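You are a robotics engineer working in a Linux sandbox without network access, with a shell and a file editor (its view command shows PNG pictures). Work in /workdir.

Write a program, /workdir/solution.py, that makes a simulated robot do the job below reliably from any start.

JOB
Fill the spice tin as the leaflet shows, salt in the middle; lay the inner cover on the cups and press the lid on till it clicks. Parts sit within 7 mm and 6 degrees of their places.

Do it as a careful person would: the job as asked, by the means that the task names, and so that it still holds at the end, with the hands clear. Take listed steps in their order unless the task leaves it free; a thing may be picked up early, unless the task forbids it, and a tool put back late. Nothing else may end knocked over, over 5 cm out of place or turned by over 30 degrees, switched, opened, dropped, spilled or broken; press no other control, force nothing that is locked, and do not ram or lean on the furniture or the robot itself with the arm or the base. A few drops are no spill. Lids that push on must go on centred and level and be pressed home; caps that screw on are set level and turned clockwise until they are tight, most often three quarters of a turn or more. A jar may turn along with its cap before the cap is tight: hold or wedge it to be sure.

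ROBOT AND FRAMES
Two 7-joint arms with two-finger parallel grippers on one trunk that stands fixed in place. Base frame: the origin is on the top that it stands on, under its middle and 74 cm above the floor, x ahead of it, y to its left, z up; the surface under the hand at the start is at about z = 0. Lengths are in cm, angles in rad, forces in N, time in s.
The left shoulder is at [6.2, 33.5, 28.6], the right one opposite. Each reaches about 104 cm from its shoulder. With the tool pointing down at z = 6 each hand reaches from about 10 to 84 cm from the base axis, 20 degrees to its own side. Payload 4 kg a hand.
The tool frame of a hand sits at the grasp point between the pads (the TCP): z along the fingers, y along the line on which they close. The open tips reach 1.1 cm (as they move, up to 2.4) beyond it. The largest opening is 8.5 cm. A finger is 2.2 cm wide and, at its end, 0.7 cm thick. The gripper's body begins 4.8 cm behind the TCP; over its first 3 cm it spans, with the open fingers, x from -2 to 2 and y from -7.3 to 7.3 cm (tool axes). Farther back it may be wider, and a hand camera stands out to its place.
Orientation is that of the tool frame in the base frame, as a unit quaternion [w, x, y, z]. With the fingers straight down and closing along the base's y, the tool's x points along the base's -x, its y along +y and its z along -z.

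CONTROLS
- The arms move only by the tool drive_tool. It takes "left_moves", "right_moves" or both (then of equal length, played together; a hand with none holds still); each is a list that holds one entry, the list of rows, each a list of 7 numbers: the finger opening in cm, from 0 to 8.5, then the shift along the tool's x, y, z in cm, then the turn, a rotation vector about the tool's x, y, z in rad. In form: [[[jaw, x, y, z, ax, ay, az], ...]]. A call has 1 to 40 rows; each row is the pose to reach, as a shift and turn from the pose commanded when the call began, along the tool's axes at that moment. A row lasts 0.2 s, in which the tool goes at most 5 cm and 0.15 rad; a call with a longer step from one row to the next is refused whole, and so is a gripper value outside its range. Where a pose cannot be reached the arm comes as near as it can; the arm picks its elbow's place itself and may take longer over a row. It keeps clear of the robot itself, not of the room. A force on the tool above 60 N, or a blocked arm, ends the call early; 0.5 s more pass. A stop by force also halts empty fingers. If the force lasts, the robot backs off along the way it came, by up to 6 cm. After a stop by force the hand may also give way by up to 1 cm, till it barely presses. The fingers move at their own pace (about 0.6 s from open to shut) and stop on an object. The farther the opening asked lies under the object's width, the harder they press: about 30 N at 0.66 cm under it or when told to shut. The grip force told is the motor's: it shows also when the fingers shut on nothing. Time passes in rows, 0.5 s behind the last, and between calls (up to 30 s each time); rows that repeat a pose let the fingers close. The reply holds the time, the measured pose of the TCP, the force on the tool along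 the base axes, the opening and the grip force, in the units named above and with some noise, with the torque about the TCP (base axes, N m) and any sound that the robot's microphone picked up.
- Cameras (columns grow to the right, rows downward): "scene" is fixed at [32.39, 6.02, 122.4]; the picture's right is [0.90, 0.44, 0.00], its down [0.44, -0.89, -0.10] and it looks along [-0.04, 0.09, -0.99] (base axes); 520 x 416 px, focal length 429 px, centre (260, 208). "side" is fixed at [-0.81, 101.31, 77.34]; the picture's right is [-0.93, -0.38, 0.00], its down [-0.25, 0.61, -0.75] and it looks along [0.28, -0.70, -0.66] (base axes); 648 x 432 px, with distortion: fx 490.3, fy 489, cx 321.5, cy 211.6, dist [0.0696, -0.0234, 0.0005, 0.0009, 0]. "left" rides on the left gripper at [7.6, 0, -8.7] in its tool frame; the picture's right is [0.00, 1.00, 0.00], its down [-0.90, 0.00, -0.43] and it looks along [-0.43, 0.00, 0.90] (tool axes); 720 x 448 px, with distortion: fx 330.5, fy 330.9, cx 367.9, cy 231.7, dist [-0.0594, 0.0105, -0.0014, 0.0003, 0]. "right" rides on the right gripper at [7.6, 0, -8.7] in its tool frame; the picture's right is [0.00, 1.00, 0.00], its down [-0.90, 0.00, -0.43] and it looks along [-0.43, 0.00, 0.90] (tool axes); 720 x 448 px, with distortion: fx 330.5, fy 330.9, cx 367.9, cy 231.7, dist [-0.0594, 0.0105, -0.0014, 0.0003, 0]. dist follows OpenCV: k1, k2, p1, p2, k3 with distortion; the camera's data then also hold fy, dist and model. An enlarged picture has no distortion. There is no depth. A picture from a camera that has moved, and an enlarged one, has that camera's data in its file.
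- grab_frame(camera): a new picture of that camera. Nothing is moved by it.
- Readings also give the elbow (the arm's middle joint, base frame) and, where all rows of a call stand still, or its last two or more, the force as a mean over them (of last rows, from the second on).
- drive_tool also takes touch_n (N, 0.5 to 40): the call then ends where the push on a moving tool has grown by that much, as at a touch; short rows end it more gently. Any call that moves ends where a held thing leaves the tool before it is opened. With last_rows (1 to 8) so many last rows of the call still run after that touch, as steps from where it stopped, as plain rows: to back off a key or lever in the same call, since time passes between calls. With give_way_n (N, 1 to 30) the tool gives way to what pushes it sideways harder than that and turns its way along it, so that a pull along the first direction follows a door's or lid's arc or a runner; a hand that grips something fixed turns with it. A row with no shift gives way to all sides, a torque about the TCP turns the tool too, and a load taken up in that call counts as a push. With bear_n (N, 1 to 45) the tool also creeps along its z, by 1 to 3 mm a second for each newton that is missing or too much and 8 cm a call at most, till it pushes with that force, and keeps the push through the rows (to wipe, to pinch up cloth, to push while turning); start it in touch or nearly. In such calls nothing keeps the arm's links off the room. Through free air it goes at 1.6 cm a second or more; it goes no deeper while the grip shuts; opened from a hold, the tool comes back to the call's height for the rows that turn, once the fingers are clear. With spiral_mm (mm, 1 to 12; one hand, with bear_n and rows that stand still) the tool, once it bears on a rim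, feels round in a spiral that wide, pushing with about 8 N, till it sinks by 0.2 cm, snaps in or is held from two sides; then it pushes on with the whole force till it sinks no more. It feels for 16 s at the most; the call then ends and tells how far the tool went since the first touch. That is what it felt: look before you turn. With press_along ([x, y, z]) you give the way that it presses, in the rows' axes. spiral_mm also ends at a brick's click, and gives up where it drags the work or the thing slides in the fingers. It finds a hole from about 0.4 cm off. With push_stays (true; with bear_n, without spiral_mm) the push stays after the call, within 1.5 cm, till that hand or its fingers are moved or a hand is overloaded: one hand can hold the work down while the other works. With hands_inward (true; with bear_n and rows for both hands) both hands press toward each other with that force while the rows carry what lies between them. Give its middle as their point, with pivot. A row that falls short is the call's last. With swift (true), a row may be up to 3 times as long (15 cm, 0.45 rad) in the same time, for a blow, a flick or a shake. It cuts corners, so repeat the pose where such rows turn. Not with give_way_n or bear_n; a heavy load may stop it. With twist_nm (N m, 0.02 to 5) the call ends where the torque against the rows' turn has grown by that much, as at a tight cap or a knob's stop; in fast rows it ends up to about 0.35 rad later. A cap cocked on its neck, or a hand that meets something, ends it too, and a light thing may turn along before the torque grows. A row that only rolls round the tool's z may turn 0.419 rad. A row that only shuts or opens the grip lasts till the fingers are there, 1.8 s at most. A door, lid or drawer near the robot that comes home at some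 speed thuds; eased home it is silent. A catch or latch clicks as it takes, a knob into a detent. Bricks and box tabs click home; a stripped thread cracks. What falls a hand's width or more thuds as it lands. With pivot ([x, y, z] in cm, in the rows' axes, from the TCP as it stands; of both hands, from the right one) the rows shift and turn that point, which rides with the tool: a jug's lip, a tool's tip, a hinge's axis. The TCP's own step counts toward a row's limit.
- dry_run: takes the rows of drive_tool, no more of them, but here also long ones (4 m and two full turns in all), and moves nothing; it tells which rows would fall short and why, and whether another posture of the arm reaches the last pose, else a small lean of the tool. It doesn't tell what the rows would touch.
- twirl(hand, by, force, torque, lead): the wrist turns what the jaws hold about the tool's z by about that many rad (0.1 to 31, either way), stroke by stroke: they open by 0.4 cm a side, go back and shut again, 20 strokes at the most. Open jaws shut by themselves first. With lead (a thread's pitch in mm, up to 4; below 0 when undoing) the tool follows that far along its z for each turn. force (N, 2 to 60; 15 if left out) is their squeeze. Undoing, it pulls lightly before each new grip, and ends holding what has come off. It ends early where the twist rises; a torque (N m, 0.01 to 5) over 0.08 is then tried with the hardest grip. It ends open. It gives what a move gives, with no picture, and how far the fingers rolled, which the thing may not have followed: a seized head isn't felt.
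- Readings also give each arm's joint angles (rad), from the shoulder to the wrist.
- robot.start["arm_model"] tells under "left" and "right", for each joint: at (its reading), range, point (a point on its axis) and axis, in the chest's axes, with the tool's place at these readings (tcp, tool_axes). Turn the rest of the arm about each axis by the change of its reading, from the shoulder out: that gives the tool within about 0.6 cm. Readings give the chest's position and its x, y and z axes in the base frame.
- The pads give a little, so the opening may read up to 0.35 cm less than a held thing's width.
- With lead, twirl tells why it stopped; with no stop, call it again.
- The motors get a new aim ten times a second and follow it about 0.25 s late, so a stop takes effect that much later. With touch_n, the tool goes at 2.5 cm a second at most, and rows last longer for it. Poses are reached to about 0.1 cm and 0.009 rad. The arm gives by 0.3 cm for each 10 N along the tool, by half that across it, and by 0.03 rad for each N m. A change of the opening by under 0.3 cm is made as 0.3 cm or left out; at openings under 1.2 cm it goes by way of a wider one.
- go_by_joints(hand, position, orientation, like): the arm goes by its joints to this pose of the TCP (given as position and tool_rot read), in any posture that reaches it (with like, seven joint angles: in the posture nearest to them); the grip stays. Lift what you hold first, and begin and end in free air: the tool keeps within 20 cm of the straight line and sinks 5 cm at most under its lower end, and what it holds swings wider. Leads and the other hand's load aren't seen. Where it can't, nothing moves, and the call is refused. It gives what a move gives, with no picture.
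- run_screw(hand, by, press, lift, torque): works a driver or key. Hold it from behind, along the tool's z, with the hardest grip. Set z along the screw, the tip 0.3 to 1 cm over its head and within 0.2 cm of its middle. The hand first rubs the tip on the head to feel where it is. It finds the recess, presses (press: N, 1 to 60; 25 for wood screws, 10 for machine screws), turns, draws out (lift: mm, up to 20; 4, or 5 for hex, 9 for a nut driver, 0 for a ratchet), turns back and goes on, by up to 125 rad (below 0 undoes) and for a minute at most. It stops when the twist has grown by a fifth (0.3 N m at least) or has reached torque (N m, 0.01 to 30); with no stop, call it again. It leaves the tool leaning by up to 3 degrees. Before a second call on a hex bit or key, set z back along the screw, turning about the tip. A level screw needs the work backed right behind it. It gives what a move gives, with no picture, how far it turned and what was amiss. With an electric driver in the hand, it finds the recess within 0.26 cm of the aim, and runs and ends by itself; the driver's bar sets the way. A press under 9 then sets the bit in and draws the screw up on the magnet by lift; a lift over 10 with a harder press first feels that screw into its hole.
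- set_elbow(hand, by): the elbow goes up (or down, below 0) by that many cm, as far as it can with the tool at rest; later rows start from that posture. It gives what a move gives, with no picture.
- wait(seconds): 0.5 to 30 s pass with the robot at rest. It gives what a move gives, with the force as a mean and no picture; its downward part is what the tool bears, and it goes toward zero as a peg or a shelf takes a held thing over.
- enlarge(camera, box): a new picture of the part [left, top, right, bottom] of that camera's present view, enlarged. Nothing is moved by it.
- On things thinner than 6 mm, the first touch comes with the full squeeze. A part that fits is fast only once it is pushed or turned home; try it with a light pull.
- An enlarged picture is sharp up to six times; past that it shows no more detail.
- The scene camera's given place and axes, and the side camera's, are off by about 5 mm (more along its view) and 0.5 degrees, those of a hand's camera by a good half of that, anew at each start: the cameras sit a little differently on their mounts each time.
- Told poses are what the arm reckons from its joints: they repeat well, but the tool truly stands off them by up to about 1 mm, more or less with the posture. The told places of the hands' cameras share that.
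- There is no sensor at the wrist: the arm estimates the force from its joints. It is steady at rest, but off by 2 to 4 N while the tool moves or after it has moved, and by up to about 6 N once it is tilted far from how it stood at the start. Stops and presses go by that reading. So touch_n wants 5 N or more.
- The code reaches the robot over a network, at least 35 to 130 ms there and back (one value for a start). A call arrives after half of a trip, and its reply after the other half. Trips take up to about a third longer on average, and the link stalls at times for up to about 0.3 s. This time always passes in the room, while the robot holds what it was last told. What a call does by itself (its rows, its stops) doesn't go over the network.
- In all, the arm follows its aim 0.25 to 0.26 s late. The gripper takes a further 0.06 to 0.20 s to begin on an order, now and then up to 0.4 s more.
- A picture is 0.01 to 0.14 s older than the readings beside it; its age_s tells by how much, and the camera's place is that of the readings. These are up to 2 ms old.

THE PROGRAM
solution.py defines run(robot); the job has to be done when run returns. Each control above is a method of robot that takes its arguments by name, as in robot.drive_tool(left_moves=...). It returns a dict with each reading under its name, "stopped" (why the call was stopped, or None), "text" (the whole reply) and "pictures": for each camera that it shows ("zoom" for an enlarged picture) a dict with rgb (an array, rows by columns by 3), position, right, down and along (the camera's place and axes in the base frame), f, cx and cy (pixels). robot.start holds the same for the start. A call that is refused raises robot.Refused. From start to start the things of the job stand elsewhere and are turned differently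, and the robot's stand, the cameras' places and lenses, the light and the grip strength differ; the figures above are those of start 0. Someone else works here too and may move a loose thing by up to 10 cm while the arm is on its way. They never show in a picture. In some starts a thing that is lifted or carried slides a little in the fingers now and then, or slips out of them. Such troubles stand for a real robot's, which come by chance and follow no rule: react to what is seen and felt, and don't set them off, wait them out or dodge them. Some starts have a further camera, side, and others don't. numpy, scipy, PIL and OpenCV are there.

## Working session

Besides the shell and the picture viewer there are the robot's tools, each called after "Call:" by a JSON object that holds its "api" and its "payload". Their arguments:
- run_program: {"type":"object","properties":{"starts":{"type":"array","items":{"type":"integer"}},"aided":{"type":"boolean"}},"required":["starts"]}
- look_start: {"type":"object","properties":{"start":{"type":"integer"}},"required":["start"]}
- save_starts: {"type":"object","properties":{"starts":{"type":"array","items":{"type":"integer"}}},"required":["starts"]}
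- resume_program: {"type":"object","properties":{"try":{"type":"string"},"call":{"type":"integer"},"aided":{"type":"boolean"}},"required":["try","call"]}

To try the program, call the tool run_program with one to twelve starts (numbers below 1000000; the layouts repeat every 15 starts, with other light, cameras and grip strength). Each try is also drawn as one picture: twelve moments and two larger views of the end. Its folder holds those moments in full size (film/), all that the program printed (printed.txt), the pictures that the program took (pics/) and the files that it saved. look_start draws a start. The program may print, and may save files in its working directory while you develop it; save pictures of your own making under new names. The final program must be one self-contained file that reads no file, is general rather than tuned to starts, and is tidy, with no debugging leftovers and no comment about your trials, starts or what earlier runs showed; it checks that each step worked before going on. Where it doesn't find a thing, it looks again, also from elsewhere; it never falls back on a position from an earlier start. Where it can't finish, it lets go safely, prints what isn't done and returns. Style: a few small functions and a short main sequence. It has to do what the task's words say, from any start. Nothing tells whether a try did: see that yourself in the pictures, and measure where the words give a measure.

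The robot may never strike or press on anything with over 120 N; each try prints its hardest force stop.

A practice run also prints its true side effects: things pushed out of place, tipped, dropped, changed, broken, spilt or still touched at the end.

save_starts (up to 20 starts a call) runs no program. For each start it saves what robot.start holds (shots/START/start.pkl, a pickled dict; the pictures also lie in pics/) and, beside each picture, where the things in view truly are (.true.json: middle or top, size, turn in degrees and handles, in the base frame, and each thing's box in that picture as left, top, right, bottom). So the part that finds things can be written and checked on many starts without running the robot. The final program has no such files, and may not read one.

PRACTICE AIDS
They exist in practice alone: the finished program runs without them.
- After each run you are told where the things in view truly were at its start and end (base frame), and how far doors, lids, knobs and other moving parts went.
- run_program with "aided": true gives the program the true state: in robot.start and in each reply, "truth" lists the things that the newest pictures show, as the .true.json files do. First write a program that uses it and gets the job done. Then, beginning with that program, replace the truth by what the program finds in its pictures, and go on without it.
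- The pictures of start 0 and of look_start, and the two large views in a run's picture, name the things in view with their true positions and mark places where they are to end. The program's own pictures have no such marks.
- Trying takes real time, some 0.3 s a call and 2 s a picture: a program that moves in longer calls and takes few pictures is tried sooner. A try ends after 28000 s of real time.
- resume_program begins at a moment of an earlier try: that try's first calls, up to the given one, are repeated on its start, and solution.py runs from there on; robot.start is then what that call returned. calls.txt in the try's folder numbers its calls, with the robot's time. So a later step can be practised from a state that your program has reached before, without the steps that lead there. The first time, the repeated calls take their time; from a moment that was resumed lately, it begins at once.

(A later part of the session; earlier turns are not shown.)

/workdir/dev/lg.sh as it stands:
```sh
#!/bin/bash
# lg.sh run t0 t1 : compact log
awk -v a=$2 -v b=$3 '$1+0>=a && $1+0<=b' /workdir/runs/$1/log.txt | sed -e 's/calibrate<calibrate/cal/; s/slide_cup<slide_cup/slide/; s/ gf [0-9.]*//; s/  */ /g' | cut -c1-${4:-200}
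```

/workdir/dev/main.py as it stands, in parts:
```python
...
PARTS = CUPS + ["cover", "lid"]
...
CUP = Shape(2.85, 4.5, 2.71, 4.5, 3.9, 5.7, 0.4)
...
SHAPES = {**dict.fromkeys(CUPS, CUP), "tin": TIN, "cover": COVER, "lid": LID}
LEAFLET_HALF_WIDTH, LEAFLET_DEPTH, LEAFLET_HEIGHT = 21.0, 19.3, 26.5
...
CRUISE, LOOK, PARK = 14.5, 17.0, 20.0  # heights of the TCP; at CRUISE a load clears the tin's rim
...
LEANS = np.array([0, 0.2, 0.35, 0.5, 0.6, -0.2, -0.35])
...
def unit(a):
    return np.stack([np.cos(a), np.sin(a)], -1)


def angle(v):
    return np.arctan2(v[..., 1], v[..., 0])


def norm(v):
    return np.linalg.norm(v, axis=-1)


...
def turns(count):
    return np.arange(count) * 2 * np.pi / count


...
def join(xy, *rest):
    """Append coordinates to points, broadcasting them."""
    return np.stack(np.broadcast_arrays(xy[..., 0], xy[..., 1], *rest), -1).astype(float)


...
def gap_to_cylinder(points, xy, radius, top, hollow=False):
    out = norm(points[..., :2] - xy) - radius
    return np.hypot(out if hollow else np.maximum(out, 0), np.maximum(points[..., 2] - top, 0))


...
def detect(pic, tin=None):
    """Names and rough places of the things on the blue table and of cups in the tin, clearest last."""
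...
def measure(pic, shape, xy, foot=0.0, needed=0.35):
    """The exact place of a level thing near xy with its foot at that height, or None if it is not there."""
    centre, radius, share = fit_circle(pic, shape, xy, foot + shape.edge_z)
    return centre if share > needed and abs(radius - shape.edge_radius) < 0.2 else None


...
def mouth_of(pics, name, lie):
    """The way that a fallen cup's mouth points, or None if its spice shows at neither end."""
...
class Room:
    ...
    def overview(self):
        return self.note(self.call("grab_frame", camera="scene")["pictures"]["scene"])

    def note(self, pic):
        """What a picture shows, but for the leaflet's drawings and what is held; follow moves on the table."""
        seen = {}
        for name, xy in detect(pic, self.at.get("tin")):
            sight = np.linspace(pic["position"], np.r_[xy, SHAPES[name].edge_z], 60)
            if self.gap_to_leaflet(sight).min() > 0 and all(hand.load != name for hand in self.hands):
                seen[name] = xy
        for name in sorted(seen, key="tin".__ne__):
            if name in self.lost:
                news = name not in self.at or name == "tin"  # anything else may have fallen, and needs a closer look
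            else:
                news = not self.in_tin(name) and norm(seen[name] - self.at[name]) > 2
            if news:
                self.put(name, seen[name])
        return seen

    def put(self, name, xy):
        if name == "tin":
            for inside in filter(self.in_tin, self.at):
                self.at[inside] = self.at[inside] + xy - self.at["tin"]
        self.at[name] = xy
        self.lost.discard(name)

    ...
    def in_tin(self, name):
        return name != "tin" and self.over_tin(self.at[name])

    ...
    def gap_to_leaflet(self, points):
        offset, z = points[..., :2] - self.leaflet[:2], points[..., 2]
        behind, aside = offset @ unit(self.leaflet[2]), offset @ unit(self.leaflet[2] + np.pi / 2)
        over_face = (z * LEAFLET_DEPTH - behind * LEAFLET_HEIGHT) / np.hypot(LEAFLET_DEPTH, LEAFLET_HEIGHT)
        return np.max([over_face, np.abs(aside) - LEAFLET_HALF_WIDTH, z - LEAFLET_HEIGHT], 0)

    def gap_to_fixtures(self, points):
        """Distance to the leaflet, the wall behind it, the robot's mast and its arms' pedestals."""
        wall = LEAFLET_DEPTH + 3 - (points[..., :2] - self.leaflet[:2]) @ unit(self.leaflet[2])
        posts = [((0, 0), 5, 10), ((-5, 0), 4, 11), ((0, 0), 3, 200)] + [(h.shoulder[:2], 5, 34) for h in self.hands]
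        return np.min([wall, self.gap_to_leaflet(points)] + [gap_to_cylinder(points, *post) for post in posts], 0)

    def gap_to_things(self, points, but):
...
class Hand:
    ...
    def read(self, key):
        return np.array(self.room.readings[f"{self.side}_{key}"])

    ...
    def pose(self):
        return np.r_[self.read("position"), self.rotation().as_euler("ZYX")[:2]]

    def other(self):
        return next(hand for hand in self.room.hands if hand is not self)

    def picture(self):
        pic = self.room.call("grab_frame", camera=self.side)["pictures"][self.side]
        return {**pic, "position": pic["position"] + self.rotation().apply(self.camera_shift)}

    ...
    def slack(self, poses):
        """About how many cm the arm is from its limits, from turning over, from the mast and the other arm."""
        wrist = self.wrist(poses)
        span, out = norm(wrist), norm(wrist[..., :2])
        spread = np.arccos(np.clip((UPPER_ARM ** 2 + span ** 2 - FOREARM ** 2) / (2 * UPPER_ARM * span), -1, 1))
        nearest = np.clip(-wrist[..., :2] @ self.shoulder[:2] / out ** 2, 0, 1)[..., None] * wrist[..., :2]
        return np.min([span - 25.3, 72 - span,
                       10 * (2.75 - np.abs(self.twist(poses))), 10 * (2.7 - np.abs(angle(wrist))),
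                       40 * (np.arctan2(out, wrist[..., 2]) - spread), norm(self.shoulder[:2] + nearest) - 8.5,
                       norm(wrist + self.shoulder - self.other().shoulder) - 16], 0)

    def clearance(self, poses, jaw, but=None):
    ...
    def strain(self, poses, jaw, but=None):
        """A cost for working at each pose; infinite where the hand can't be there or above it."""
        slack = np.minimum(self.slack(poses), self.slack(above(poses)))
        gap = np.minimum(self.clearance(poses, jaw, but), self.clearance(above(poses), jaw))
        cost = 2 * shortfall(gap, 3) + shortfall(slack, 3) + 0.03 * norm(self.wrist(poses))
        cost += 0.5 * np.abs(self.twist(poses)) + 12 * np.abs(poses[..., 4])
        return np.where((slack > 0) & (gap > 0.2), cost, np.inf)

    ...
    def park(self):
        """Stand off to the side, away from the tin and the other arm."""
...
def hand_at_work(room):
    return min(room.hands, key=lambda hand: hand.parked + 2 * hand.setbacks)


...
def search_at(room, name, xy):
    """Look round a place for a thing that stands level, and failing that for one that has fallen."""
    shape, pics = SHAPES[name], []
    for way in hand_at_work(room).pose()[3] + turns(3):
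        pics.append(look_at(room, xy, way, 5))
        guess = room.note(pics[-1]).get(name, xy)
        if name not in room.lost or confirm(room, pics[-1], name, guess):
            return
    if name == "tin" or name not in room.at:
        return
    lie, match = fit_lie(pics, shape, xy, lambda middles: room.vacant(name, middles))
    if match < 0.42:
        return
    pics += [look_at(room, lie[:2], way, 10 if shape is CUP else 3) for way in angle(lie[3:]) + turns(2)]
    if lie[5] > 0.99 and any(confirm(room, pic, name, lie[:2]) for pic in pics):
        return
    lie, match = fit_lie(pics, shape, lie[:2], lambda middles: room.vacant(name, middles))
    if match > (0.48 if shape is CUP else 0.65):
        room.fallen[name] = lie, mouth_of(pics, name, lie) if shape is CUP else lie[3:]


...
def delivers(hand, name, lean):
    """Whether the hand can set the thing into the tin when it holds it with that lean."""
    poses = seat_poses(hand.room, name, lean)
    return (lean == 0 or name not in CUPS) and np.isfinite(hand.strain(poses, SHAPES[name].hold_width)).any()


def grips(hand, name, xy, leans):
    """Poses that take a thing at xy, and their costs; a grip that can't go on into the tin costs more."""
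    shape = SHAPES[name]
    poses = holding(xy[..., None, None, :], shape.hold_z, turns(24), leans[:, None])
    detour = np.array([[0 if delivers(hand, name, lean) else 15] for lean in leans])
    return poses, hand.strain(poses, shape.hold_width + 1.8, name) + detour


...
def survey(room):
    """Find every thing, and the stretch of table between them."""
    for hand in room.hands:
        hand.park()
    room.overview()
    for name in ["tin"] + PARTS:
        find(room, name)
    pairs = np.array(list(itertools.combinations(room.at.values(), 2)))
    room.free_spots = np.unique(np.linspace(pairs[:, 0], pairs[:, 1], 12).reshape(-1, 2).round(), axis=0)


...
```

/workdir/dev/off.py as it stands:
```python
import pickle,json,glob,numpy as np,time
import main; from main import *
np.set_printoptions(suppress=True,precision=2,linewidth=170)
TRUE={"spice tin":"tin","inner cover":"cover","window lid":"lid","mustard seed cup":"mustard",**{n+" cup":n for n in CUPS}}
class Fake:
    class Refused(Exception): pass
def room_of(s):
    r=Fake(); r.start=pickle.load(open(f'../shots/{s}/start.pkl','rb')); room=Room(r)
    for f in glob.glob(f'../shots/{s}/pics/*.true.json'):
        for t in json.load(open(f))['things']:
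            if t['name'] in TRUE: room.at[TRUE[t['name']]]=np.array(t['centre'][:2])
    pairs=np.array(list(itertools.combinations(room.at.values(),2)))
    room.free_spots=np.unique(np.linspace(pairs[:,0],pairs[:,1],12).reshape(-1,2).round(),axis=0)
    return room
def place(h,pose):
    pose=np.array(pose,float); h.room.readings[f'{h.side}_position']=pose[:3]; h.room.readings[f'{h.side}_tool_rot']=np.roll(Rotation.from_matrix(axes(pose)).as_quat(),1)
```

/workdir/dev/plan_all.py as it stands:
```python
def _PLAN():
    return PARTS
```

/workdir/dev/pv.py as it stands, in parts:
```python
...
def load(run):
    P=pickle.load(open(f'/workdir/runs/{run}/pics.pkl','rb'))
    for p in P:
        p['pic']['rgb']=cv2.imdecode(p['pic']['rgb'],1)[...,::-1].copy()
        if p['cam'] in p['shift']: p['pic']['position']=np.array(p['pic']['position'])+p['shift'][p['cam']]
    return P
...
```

View /workdir/dev/m1.png

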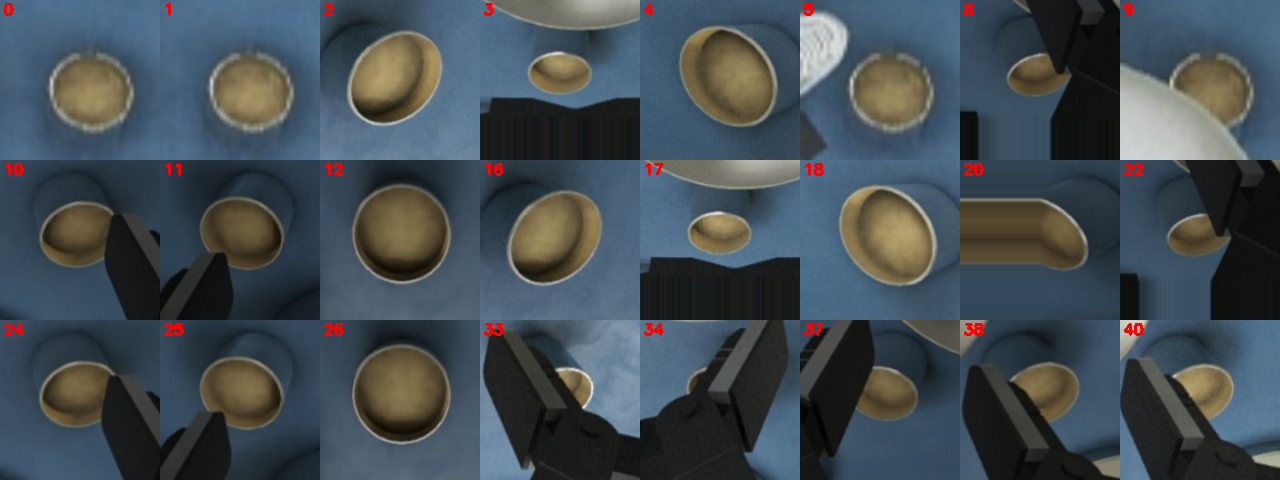

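```bash
cd /workdir/dev; python - <<'E'
import main
from main import *; from pv import load, mont, Image
np.set_printoptions(suppress=True,precision=1,linewidth=200)
P=load('025_start47'); T=P[-1]['truth']; ims=[]
for k,p in enumerate(P[:32]):
    d=detect(p['pic'],np.array([30.9,19.6]))
    out=[]
    for n,q in d:
        tn=min(T,key=lambda t:norm(np.array(T[t]['centre'][:2])-q)); e=norm(np.array(T[tn]['centre'][:2])-q)
        out.append(n[:4] if tn==n and e<2.5 else f'{n}@{tn if e<2.5 else q}')
    print(k,p['clock'],p['cam'],*out)
E
./lg.sh 025_start47 195 245 150 | grep -v FIT | cut -c1-90
```

```text
0 20.8 scene must lid tin fenn cori cumi chil turm
1 20.8 scene must lid tin fenn cori cumi chil turm
2 30.8 left tin fenn cori chil turm
3 37.1 left tin cumi cori turm chil
4 48.0 left tin chil cori
5 48.0 scene tin lid fenn cori cumi chil turm
6 70.2 right fenn turm
7 81.1 right turm fenn cumi
8 87.1 right cori cumi turm
9 87.1 scene cori must fenn turm cumi chil
10 92.9 right cori cumi
11 103.1 right cori cumi
12 110.6 right cumi cori turm
13 110.6 scene cori lid must tin fenn cumi chil turm
14 122.0 left tin salt must fenn chil
15 122.0 scene must lid tin fenn cori cumi chil turm
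16 127.7 left tin fenn chil cori turm
17 133.8 left tin cumi cori turm chil
18 144.9 left tin cori chil
19 144.9 scene tin lid fenn cori cumi chil turm
20 167.1 right fenn turm
21 178.2 right turm fenn cumi
22 184.0 right cori cumi turm
23 184.0 scene must fenn turm chil cumi
24 189.5 right cori cumi
25 199.4 right cori cumi
26 204.4 right cumi cori turm
27 204.4 scene cori must tin fenn cumi chil turm
28 214.9 left tin salt must fenn chil
29 220.8 left must fenn chil
30 231.4 left salt must fenn chil
31 231.4 scene fenn tin lid cori cumi turm
 195.1 #82 search_at<find<survey right [29.37 2.29 16.98 0.26 0. ] w 8.53 F [-1.2 0.6 0.5]
 199.4 #83 search_at<find<survey right [30.6 -2.4 17.03 -1.57 -0. ] w 8.53 F [-2.7 0.4 -1.
 199.4 #84 pic 25 right search_at<find<survey
 204.4 #86 search_at<find<survey right [35.48 2.65 16.94 -0.01 -0. ] w 8.53 F [-1.3 1.7 0.
 204.4 #87 pic 26 right search_at<find<survey
 204.4 #88 pic 27 scene find<survey
 210.7 #90 park<search_at<find<survey right [ 34.12 -33.01 19.89 0.01 -0. ] w 8.53 F [-1.4
 214.9 #92 search_at<find<survey left [35.45 34.62 17.04 0. 0. ] w 8.53 F [-0.6 0.8 0.3] q
 214.9 #93 pic 28 left search_at<find<survey
 220.8 #95 search_at<find<survey left [28.08 39.07 17.01 2.09 0. ] w 8.53 F [ 0.2 -0.1 0.1
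 220.8 #96 pic 29 left search_at<find<survey
 226.7 #98 search_at<find<survey left [29.95 33.98 16.52 0. 0.01] w 8.53 F [-0.5 0.3 -0.6]
 231.4 #99 search_at<find<survey left [27.93 30.36 16.91 -2.09 0. ] w 8.53 F [ 0.4 -0.1 0.
 231.4 #100 pic 30 left search_at<find<survey
 231.4 #101 pic 31 scene find<survey
 237.1 #103 search_at<find<survey left [44.02 14.23 16.97 -2.1 0.01] w 8.53 F [-0.2 0.1 -0
 237.1 #104 pic 32 left search_at<find<survey
 243.0 #106 search_at<find<survey left [51.52 18.74 17.02 0. 0. ] w 8.53 F [-0.3 -0.5 0. ]
 243.0 #107 pic 33 left search_at<find<survey
```

```bash
cd /workdir/dev; cat > ed.py <<'E'
class Ed:
    def __init__(s,f='main.py'): s.f=f; s.t=open(f).read()
    def rep(s,a,b):
        assert s.t.count(a)==1,(s.t.count(a),a)
        s.t=s.t.replace(a,b)
    def save(s): open(s.f,'w').write(s.t)
E
python - <<'E'
from ed import Ed
e=Ed(); rep=e.rep
rep('''            if name in self.lost:
                news = name not in self.at or name == "tin"  # anything else may have fallen, and needs a closer look
            else:
                news = not self.in_tin(name) and norm(seen[name] - self.at[name]) > 2
            if news:
                self.put(name, seen[name])
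''','''            if name in self.lost:
                news = name not in self.at or name == "tin"  # anything else may have fallen, and needs a closer look
            else:
                moved = not self.in_tin(name) and norm(seen[name] - self.at[name]) > 2
                news = moved and measure(pic, SHAPES[name], seen[name]) is not None
            if news:
                self.put(name, seen[name])
''')
rep('''    def gap_to_fixtures(self, points):
        """Distance to the leaflet, the wall behind it, the robot's mast and its arms' pedestals."""
        wall = LEAFLET_DEPTH + 3 - (points[..., :2] - self.leaflet[:2]) @ unit(self.leaflet[2])
        posts = [((0, 0), 5, 10), ((-5, 0), 4, 11), ((0, 0), 3, 200)] + [(h.shoulder[:2], 5, 34) for h in self.hands]
        return np.min([wall, self.gap_to_leaflet(points)] + [gap_to_cylinder(points, *post) for post in posts], 0)
''','''    def gap_to_wall(self, points):
        return LEAFLET_DEPTH + 3 - (points[..., :2] - self.leaflet[:2]) @ unit(self.back)

    def gap_to_fixtures(self, points):
        """Distance to the leaflet, the wall behind it, the robot's mast and its arms' pedestals."""
        posts = [((0, 0), 5, 10), ((-5, 0), 4, 11), ((0, 0), 3, 200)] + [(h.shoulder[:2], 5, 34) for h in self.hands]
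        return np.min([self.gap_to_wall(points), self.gap_to_leaflet(points)] +
                      [gap_to_cylinder(points, *post) for post in posts], 0)
''')
rep('''        """About how many cm the arm is from its limits, from turning over, from the mast and the other arm."""
        wrist = self.wrist(poses)
''','''        """About how many cm the arm is from its limits, from turning over, the mast, the other arm and the wall."""
        wrist, twist = self.wrist(poses), np.abs(self.twist(poses))
''')
rep('''        return np.min([span - 25.3, 72 - span,
                       10 * (2.75 - np.abs(self.twist(poses))), 10 * (2.7 - np.abs(angle(wrist))),
                       40 * (np.arctan2(out, wrist[..., 2]) - spread), norm(self.shoulder[:2] + nearest) - 8.5,
                       norm(wrist + self.shoulder - self.other().shoulder) - 16], 0)
''','''        swing = np.minimum(6 + 9 * twist + 25 * np.abs(poses[..., 4]), 28)  # of the elbow, to either side
        elbow = self.room.gap_to_wall(self.shoulder + wrist / 2) - swing * np.abs(np.sin(angle(wrist) - self.room.back))
        return np.min([span - 25.3, 72 - span, 10 * (2.75 - twist), 10 * (2.7 - np.abs(angle(wrist))),
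                       40 * (np.arctan2(out, wrist[..., 2]) - spread), norm(self.shoulder[:2] + nearest) - 8.5,
                       norm(wrist + self.shoulder - self.other().shoulder) - 16, elbow - 8], 0)
''')
rep('''    shape, pics = SHAPES[name], []
    for way in hand_at_work(room).pose()[3] + turns(3):
''','''    shape, pics, may_have_fallen = SHAPES[name], [], name in room.at and name != "tin"
    for way in hand_at_work(room).pose()[3] + turns(3 if may_have_fallen else 1):
''')
rep('''    if name == "tin" or name not in room.at:
        return
''','''    if not may_have_fallen:
        return
''')
rep('''    if match > (0.48 if shape is CUP else 0.65):
        room.fallen[name] = lie, mouth_of(pics, name, lie) if shape is CUP else lie[3:]
''','''    top = mouth_of(pics, name, lie) if shape is CUP else lie[3:]
    if match > (0.65 if shape is not CUP else 0.52 if top is None else 0.45):
        room.fallen[name] = lie, top
''')
rep('''        hand.park()
    room.overview()
''','''        hand.park()
        room.note(hand.picture())
    room.overview()
''')
e.save()
E
awk 'length>120{print FILENAME": "FNR": "length}' main.py; python - <<'E'
from off import *
cache=pickle.load(open('rooms.pkl','rb'))
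for s,room in sorted(cache.items()):
    out=[]
    for h in room.hands:
        ok=[delivers(h,n,0.0) for n in PARTS]
        cal=np.isfinite(h.strain(join(room.at['tin'],LOOK,turns(24),0),8.5)); tw=h.twist(join(room.at['tin'],LOOK,turns(24),0))[cal]
        out.append(''.join('x' if o else '.' for o in ok)+' cal %.1f..%.1f'%(tw.min(),tw.max()))
    pick=[min(grips(h,n,room.at[n],LEANS)[1].min() for h in room.hands) for n in PARTS]
    print(s,out,np.round(pick))
E
cat main.py wrap.py drop.py plan_all.py > ../solution.py
```

```text
0 ['xxxxxxxxx cal -2.5..2.7', 'xxxx..xxx cal -2.6..2.6'] [ 1.  1.  1.  1. 22. 16. 22.  1.  1.]
1 ['xxxxxxxxx cal -2.7..2.5', 'xxxx..xxx cal -2.7..2.6'] [ 1.  4.  2.  1. 21. 16. 22.  1.  2.]
2 ['xxxxxxxxx cal -2.7..2.5', 'xxxx..xxx cal -2.6..2.6'] [ 1.  2.  2.  1. 21. 16. 22.  1.  1.]
3 ['xxxxxxxxx cal -2.7..2.5', 'xxxx.xxxx cal -2.7..2.6'] [ 1.  1.  1.  2. 20.  3. 20.  1.  1.]
4 ['xxxxxxxxx cal -2.7..2.5', 'xxxxxxxxx cal -2.6..2.6'] [ 1.  2.  1.  1. 18.  1. 22.  1.  1.]
5 ['xxxxxxxxx cal -1.7..1.7', 'xxxx.xxxx cal -2.5..2.7'] [ 2.  1. 22.  4.  2.  1. 20.  1.  5.]
6 ['xxxxxxxxx cal -2.7..2.5', 'xxxx..xxx cal -2.6..2.6'] [ 1.  1.  3.  2. 20. 17. 21.  1.  2.]
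7 ['xxxxxxxxx cal -2.7..2.6', 'xxxxxxxxx cal -2.7..2.5'] [ 1.  1.  1.  1.  4. 18. 22.  1.  1.]
8 ['xxxxxxxxx cal -2.7..2.5', 'xxxxxxxxx cal -2.6..2.6'] [ 1.  1.  3.  1. 20.  2. 19.  1.  1.]
9 ['xxxxxxxxx cal -2.7..2.5', 'xxxxxxxxx cal -2.7..2.6'] [ 1.  3.  2.  1. 20.  1. 22.  1.  2.]
10 ['xxxxxxxxx cal -2.7..2.6', 'xxxxxxxxx cal -2.7..2.5'] [ 1.  2.  1.  1. 20.  2. 20.  1.  1.]
11 ['xxxxxxxxx cal -2.6..2.6', 'xxxxxxxxx cal -2.7..2.5'] [ 1.  1.  3.  1. 20.  2. 23.  1.  1.]
12 ['xxxxxxxxx cal -2.7..2.5', 'xxxxxxxxx cal -2.7..2.5'] [ 1.  4.  1.  1. 20.  1. 18.  1.  1.]
13 ['xxxxxxxxx cal -2.7..2.5', 'xxxx..xxx cal -2.7..2.6'] [ 1.  4.  1.  1. 21. 16. 22.  1.  1.]
14 ['xxxxxxxxx cal -2.7..2.5', 'xxxxxxxxx cal -2.7..2.6'] [ 1.  1.  3.  1. 20. 18. 22.  1.  2.]
```

Call:
{"api": "run_program", "payload": {"starts": [46,48,49,51], "aided": true}}

```text
start 46: the program ran to its end; ended at 1668 s after 705 calls; force stops 0; side effects: none; picture: runs/026_start46/film.png
truly, at the start (base frame, cm): spice tin middle [31.0, 19.9, 3.7], turned -88.0 degrees; salt cup middle [14.2, 41.8, 2.3], turned -112.0 degrees; turmeric cup middle [14.4, 17.3, 2.3], turned -120.0 degrees; chilli cup middle [30.4, 35.2, 2.3], turned -101.0 degrees; coriander cup middle [25.8, 4.4, 2.3], turned -103.0 degrees; mustard seed cup middle [33.9, 44.9, 2.3], turned -110.0 degrees; fennel cup middle [16.9, 27.1, 2.3], turned -92.0 degrees; cumin cup middle [13.5, 1.5, 2.3], turned -81.0 degrees; inner cover middle [34.6, 61.5, 1.0], turned -83.0 degrees; window lid middle [20.1, -18.1, 1.9], turned -88.0 degrees; leaflet middle [56.5, 13.4, 13.3], turned -101.0 degrees
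truly, at the end (base frame, cm): spice tin middle [31.2, 20.2, 3.7], turned -87.0 degrees; salt cup middle [14.2, 41.8, 2.3], turned -112.0 degrees; turmeric cup middle [25.6, 2.1, 2.9], turned -29.0 degrees; chilli cup middle [37.0, 20.0, 2.7], turned -74.0 degrees; coriander cup middle [34.1, 25.4, 2.7], turned -87.0 degrees; mustard seed cup middle [33.9, 44.9, 2.3], turned -110.0 degrees; fennel cup middle [16.9, 27.1, 2.3], turned -92.0 degrees; cumin cup middle [13.5, 1.5, 2.3], turned -81.0 degrees; inner cover middle [34.6, 61.5, 1.0], turned -83.0 degrees; window lid middle [20.1, -18.1, 1.9], turned -88.0 degrees
Not in place: turmeric, cumin, fennel, mustard, salt, cover, lid (the parts do not stay in their places).
events: ['DROP coriander at 10', '80s the coriander is not in the fingers', 'DROP chilli at 7', '149s the chilli is not in the fingers', '186s RESCUE chilli tilt 54 r 5 z 7', 'reseat coriander 0.47', '300s the turmeric is not where it was', 'DROP turmeric at 7', '347s the turmeric is not in the fingers', '381s RESCUE turmeric tilt 88 r 4 z 3 nomouth', '460s RESCUE turmeric tilt 87 r 18 z 3 nomouth', '535s RESCUE turmeric tilt 90 r 19 z 3 nomouth', '630s RESCUE turmeric tilt 85 r 18 z 3 nomouth', '713s RESCUE turmeric tilt 88 r 18 z 3 nomouth', '788s RESCUE turmeric tilt 89 r 19 z 3 nomouth', '888s RESCUE turmeric tilt 87 r 19 z 3 nomouth', '969s RESCUE turmeric tilt 88 r 19 z 3 nomouth', '1065s RESCUE turmeric tilt 87 r 19 z 3 nomouth', '1141s RESCUE turmeric tilt 86 r 18 z 3 nomouth', '1223s RESCUE turmeric tilt 89 r 19 z 3 nomouth', '1298s RESCUE turmeric tilt 88 r 18 z 3 nomouth', '1374s RESCUE turmeric tilt 87 r 19 z 3 nomouth', '1451s RESCUE turmeric tilt 88 r 19 z 3 nomouth', '1526s RESCUE turmeric tilt 88 r 18 z 3 nomouth', '1620s RESCUE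 turmeric tilt 87 r 19 z 3 nomouth'] dry 0 elbow 3

start 48: the program ran to its end; ended at 1587 s after 698 calls; force stops 0; side effects: none; picture: runs/026_start48/film.png
truly, at the start (base frame, cm): spice tin middle [31.1, 20.0, 3.7], turned -83.0 degrees; salt cup middle [19.6, 42.9, 2.3], turned -85.0 degrees; turmeric cup middle [22.4, 4.2, 2.3], turned -75.0 degrees; chilli cup middle [33.6, 35.4, 2.3], turned -87.0 degrees; coriander cup middle [35.2, 4.6, 2.3], turned -96.0 degrees; mustard seed cup middle [29.0, 44.1, 2.3], turned -106.0 degrees; fennel cup middle [11.7, 23.6, 2.3], turned -92.0 degrees; cumin cup middle [13.1, 7.0, 2.3], turned -99.0 degrees; inner cover middle [28.1, 59.1, 1.0], turned -98.0 degrees; window lid middle [32.2, -19.4, 1.9], turned -96.0 degrees; leaflet middle [57.4, 29.5, 13.3], turned -81.0 degrees
truly, at the end (base frame, cm): spice tin middle [31.6, 20.1, 3.7], turned -83.0 degrees; salt cup middle [19.6, 42.9, 2.3], turned -85.0 degrees; turmeric cup middle [34.8, 15.0, 2.7], turned -73.0 degrees; chilli cup middle [37.6, 20.2, 2.7], turned -171.0 degrees; coriander cup middle [34.6, 25.1, 2.7], turned 76.0 degrees; mustard seed cup middle [29.0, 44.1, 2.3], turned -106.0 degrees; fennel cup middle [11.7, 23.6, 2.3], turned -92.0 degrees; cumin cup middle [26.4, 19.0, 3.3], turned 170.0 degrees; inner cover middle [28.1, 59.1, 1.0], turned -98.0 degrees; window lid middle [32.2, -19.4, 1.9], turned -96.0 degrees
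Not in place: cumin, fennel, mustard, salt, cover, lid (something is in the way of the grip on the cumin).
events: ['DROP coriander at 8', '76s the coriander is not in the fingers', '119s RESCUE coriander tilt 87 r 5 z 3', 'DROP chilli at 7', '235s the chilli is not in the fingers', '272s RESCUE chilli tilt 87 r 6 z 3 nomouth', '347s RESCUE chilli tilt 87 r 20 z 3 nomouth', '376s the chilli is not in the fingers', '416s RESCUE chilli tilt 87 r 19 z 3 nomouth', '491s RESCUE chilli tilt 87 r 19 z 3', 'reseat coriander 0.61', 'reseat coriander 0.86', 'DROP turmeric at 6', '645s the turmeric is not in the fingers', 'DROP cumin at 6', '672s the cumin is not in the fingers', '704s RESCUE cumin tilt 88 r 5 z 3', '724s something is in the way of the grip on the cumin', '763s RESCUE cumin tilt 88 r 5 z 3', '784s something is in the way of the grip on the cumin', '826s RESCUE cumin tilt 88 r 5 z 3', '850s something is in the way of the grip on the cumin', '892s RESCUE cumin tilt 88 r 5 z 3', '912s something is in the way of the grip on the cumin', '953s RESCUE cumin tilt 88 r 5 z 3', '976s something is in the way of the grip on the cumin', '1017s RESCUE cumin tilt 88 r 5 z 3', '1030s something is in the way of the grip on the cumin', '1064s RESCUE cumin tilt 86 r 5 z 3', '1088s something is in the way of the grip on the cumin', '1130s RESCUE cumin tilt 89 r 5 z 3', '1152s something is in the way of the grip on the cumin', '1192s RESCUE cumin tilt 88 r 5 z 3', '1213s something is in the way of the grip on the cumin', '1253s RESCUE cumin tilt 89 r 5 z 3', '1273s something is in the way of the grip on the cumin', '1314s RESCUE cumin tilt 88 r 5 z 3', '1334s something is in the way of the grip on the cumin', '1373s RESCUE cumin tilt 88 r 5 z 3', '1398s something is in the way of the grip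 on the cumin', '1436s RESCUE cumin tilt 88 r 5 z 3', '1455s something is in the way of the grip on the cumin', '1499s RESCUE cumin tilt 89 r 5 z 3', '1519s something is in the way of the grip on the cumin', '1559s RESCUE cumin tilt 88 r 5 z 3', '1581s something is in the way of the grip on the cumin'] dry 0 elbow 9

start 49: the program ran to its end; ended at 811 s after 347 calls; force stops 0; side effects: none; picture: runs/026_start49/film.png
truly, at the start (base frame, cm): spice tin middle [31.3, 19.4, 3.7], turned -89.0 degrees; salt cup middle [13.5, 44.2, 2.3], turned -61.0 degrees; turmeric cup middle [14.3, 7.3, 2.3], turned -110.0 degrees; chilli cup middle [34.4, 34.1, 2.3], turned -99.0 degrees; coriander cup middle [33.7, 3.1, 2.3], turned -87.0 degrees; mustard seed cup middle [34.7, 44.3, 2.3], turned -104.0 degrees; fennel cup middle [25.7, 39.5, 2.3], turned -89.0 degrees; cumin cup middle [21.1, -2.8, 2.3], turned -61.0 degrees; inner cover middle [22.6, 59.9, 1.0], turned -79.0 degrees; window lid middle [37.6, -13.5, 1.9], turned -91.0 degrees; leaflet middle [55.3, 24.1, 13.3], turned -82.0 degrees
truly, at the end (base frame, cm): spice tin middle [31.4, 19.5, 3.7], turned -90.0 degrees; salt cup middle [13.5, 44.2, 2.3], turned -61.0 degrees; turmeric cup middle [14.3, 7.3, 2.3], turned -110.0 degrees; chilli cup middle [39.8, 40.1, 2.3], turned 103.0 degrees; coriander cup middle [34.4, 24.6, 2.7], turned -93.0 degrees; mustard seed cup middle [34.6, 44.6, 2.3], turned -103.0 degrees; fennel cup middle [25.7, 39.5, 2.3], turned -89.0 degrees; cumin cup middle [21.1, -2.8, 2.3], turned -61.0 degrees; inner cover middle [22.6, 59.9, 1.0], turned -79.0 degrees; window lid middle [37.6, -13.5, 1.9], turned -91.0 degrees
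Not in place: chilli, turmeric, cumin, fennel, mustard, salt, cover, lid (the chilli is nowhere to be seen).
events: ['DROP coriander at 5', '81s the coriander is not in the fingers', 'reseat coriander 9.94', 'reseat coriander 9.77', 'DROP chilli at 11', '168s the chilli is not in the fingers', '453s neither hand gets there', '490s neither hand gets there', '586s neither hand gets there', '646s neither hand gets there', '646s neither hand gets there'] dry 0 elbow 5

start 51: the program ran to its end; ended at 1989 s after 910 calls; force stops 0; side effects: none; picture: runs/026_start51/film.png
truly, at the start (base frame, cm): spice tin middle [29.8, 19.1, 3.7], turned -92.0 degrees; salt cup middle [16.5, 44.6, 2.3], turned -85.0 degrees; turmeric cup middle [11.7, 12.7, 2.3], turned -86.0 degrees; chilli cup middle [34.9, 36.0, 2.3], turned -96.0 degrees; coriander cup middle [20.7, 3.9, 2.3], turned -98.0 degrees; mustard seed cup middle [29.0, 44.5, 2.3], turned -86.0 degrees; fennel cup middle [21.6, 35.7, 2.3], turned -57.0 degrees; cumin cup middle [11.0, 0.8, 2.3], turned -66.0 degrees; inner cover middle [38.4, 60.9, 1.0], turned -120.0 degrees; window lid middle [26.0, -21.1, 1.9], turned -63.0 degrees; leaflet middle [62.3, 14.1, 13.3], turned -91.0 degrees
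truly, at the end (base frame, cm): spice tin middle [23.5, 10.8, 3.7], turned -115.0 degrees; salt cup middle [16.5, 44.6, 2.3], turned -85.0 degrees; turmeric cup middle [24.4, 4.8, 2.7], turned -36.0 degrees; chilli cup middle [28.9, 8.3, 2.7], turned -89.0 degrees; coriander cup middle [27.6, 14.3, 2.7], turned -132.0 degrees; mustard seed cup middle [29.0, 44.5, 2.3], turned -86.0 degrees; fennel cup middle [18.2, 11.7, 3.2], turned -164.0 degrees; cumin cup middle [19.1, 6.6, 2.7], turned 165.0 degrees; inner cover middle [38.4, 60.9, 1.0], turned -120.0 degrees; window lid middle [26.0, -21.1, 1.9], turned -63.0 degrees
Not in place: fennel, mustard, salt, cover, lid (the fennel is nowhere to be seen).
events: ['DROP coriander at 6', '87s the coriander is not in the fingers', 'reseat coriander 11.70', 'DROP chilli at 8', '142s the chilli is not in the fingers', '188s RESCUE chilli tilt 1 r 9 z 10', 'DROP turmeric at 10', '278s the turmeric is not in the fingers', 'DROP cumin at 8', '346s the cumin is not in the fingers', '379s RESCUE cumin tilt 1 r 9 z 10', 'reseat cumin 0.15', 'reseat cumin 0.47', 'DROP fennel at 6', '550s the fennel is not in the fingers', '580s RESCUE fennel tilt 86 r 5 z 3', '650s RESCUE fennel tilt 86 r 5 z 3', '684s the fennel is not in the fingers', '724s RESCUE fennel tilt 86 r 5 z 3', '741s something is in the way of the grip on the fennel', '776s RESCUE fennel tilt 86 r 5 z 3', '797s something is in the way of the grip on the fennel', '837s RESCUE fennel tilt 87 r 5 z 3', '869s the fennel is not in the fingers', '911s RESCUE fennel tilt 87 r 5 z 3', '936s something is in the way of the grip on the fennel', '977s RESCUE fennel tilt 87 r 4 z 3', '1006s the fennel is not in the fingers', '1091s RESCUE fennel tilt 89 r 6 z 7 nomouth', '1113s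 the fennel is not in the fingers', '1613s neither hand gets there', '1709s the left hand finds no way', '1716s the left hand finds no way'] dry 33 elbow 14
```

```bash
cd /workdir; ls; ls dev; ls runs | tail -30; wc -l dev/main.py dev/main_fallback.py
```

```text
dev
pics
runs
shots
solution.py
start0
__pycache__
a.txt
b.txt
cases.pkl
col1.py
col2.py
cols.pkl
crop.py
det1.py
dets.pkl
drop.py
drop_stop.py
ed.py
elb.py
ev1.py
ev2.py
ev3.py
fit1.py
fits.pkl
lay.py
lg.py
lg.sh
lib.py
m.py
m1.png
m2.png
main.py
main_fallback.py
main_v1.py
main_v2.py
main_v3.py
mapv.py
mont.py
off.py
part1.py
part2.py
plan_all.py
plot.py
polar.py
pose3d.py
pose3e.py
proto.py
pv.py
raw.py
rooms.pkl
scenes1.png
scenes2.png
slips.py
t1.py
t3d.py
t3e.py
t3f.py
t3g.py
two.py
vis0.py
wrap.py
022_start14
022_start15
022_start16
022_start19
022_start20
022_start5
022_start8
023_start30
023_start31
023_start32
023_start33
023_start34
023_start36
023_start37
023_start38
023_start39
023_start40
023_start42
023_start43
024_start200
024_start201
024_start202
024_start203
025_start45
025_start47
025_start50
026_start46
026_start48
026_start49
026_start51
 1010 dev/main.py
  811 dev/main_fallback.py
 1821 total
```

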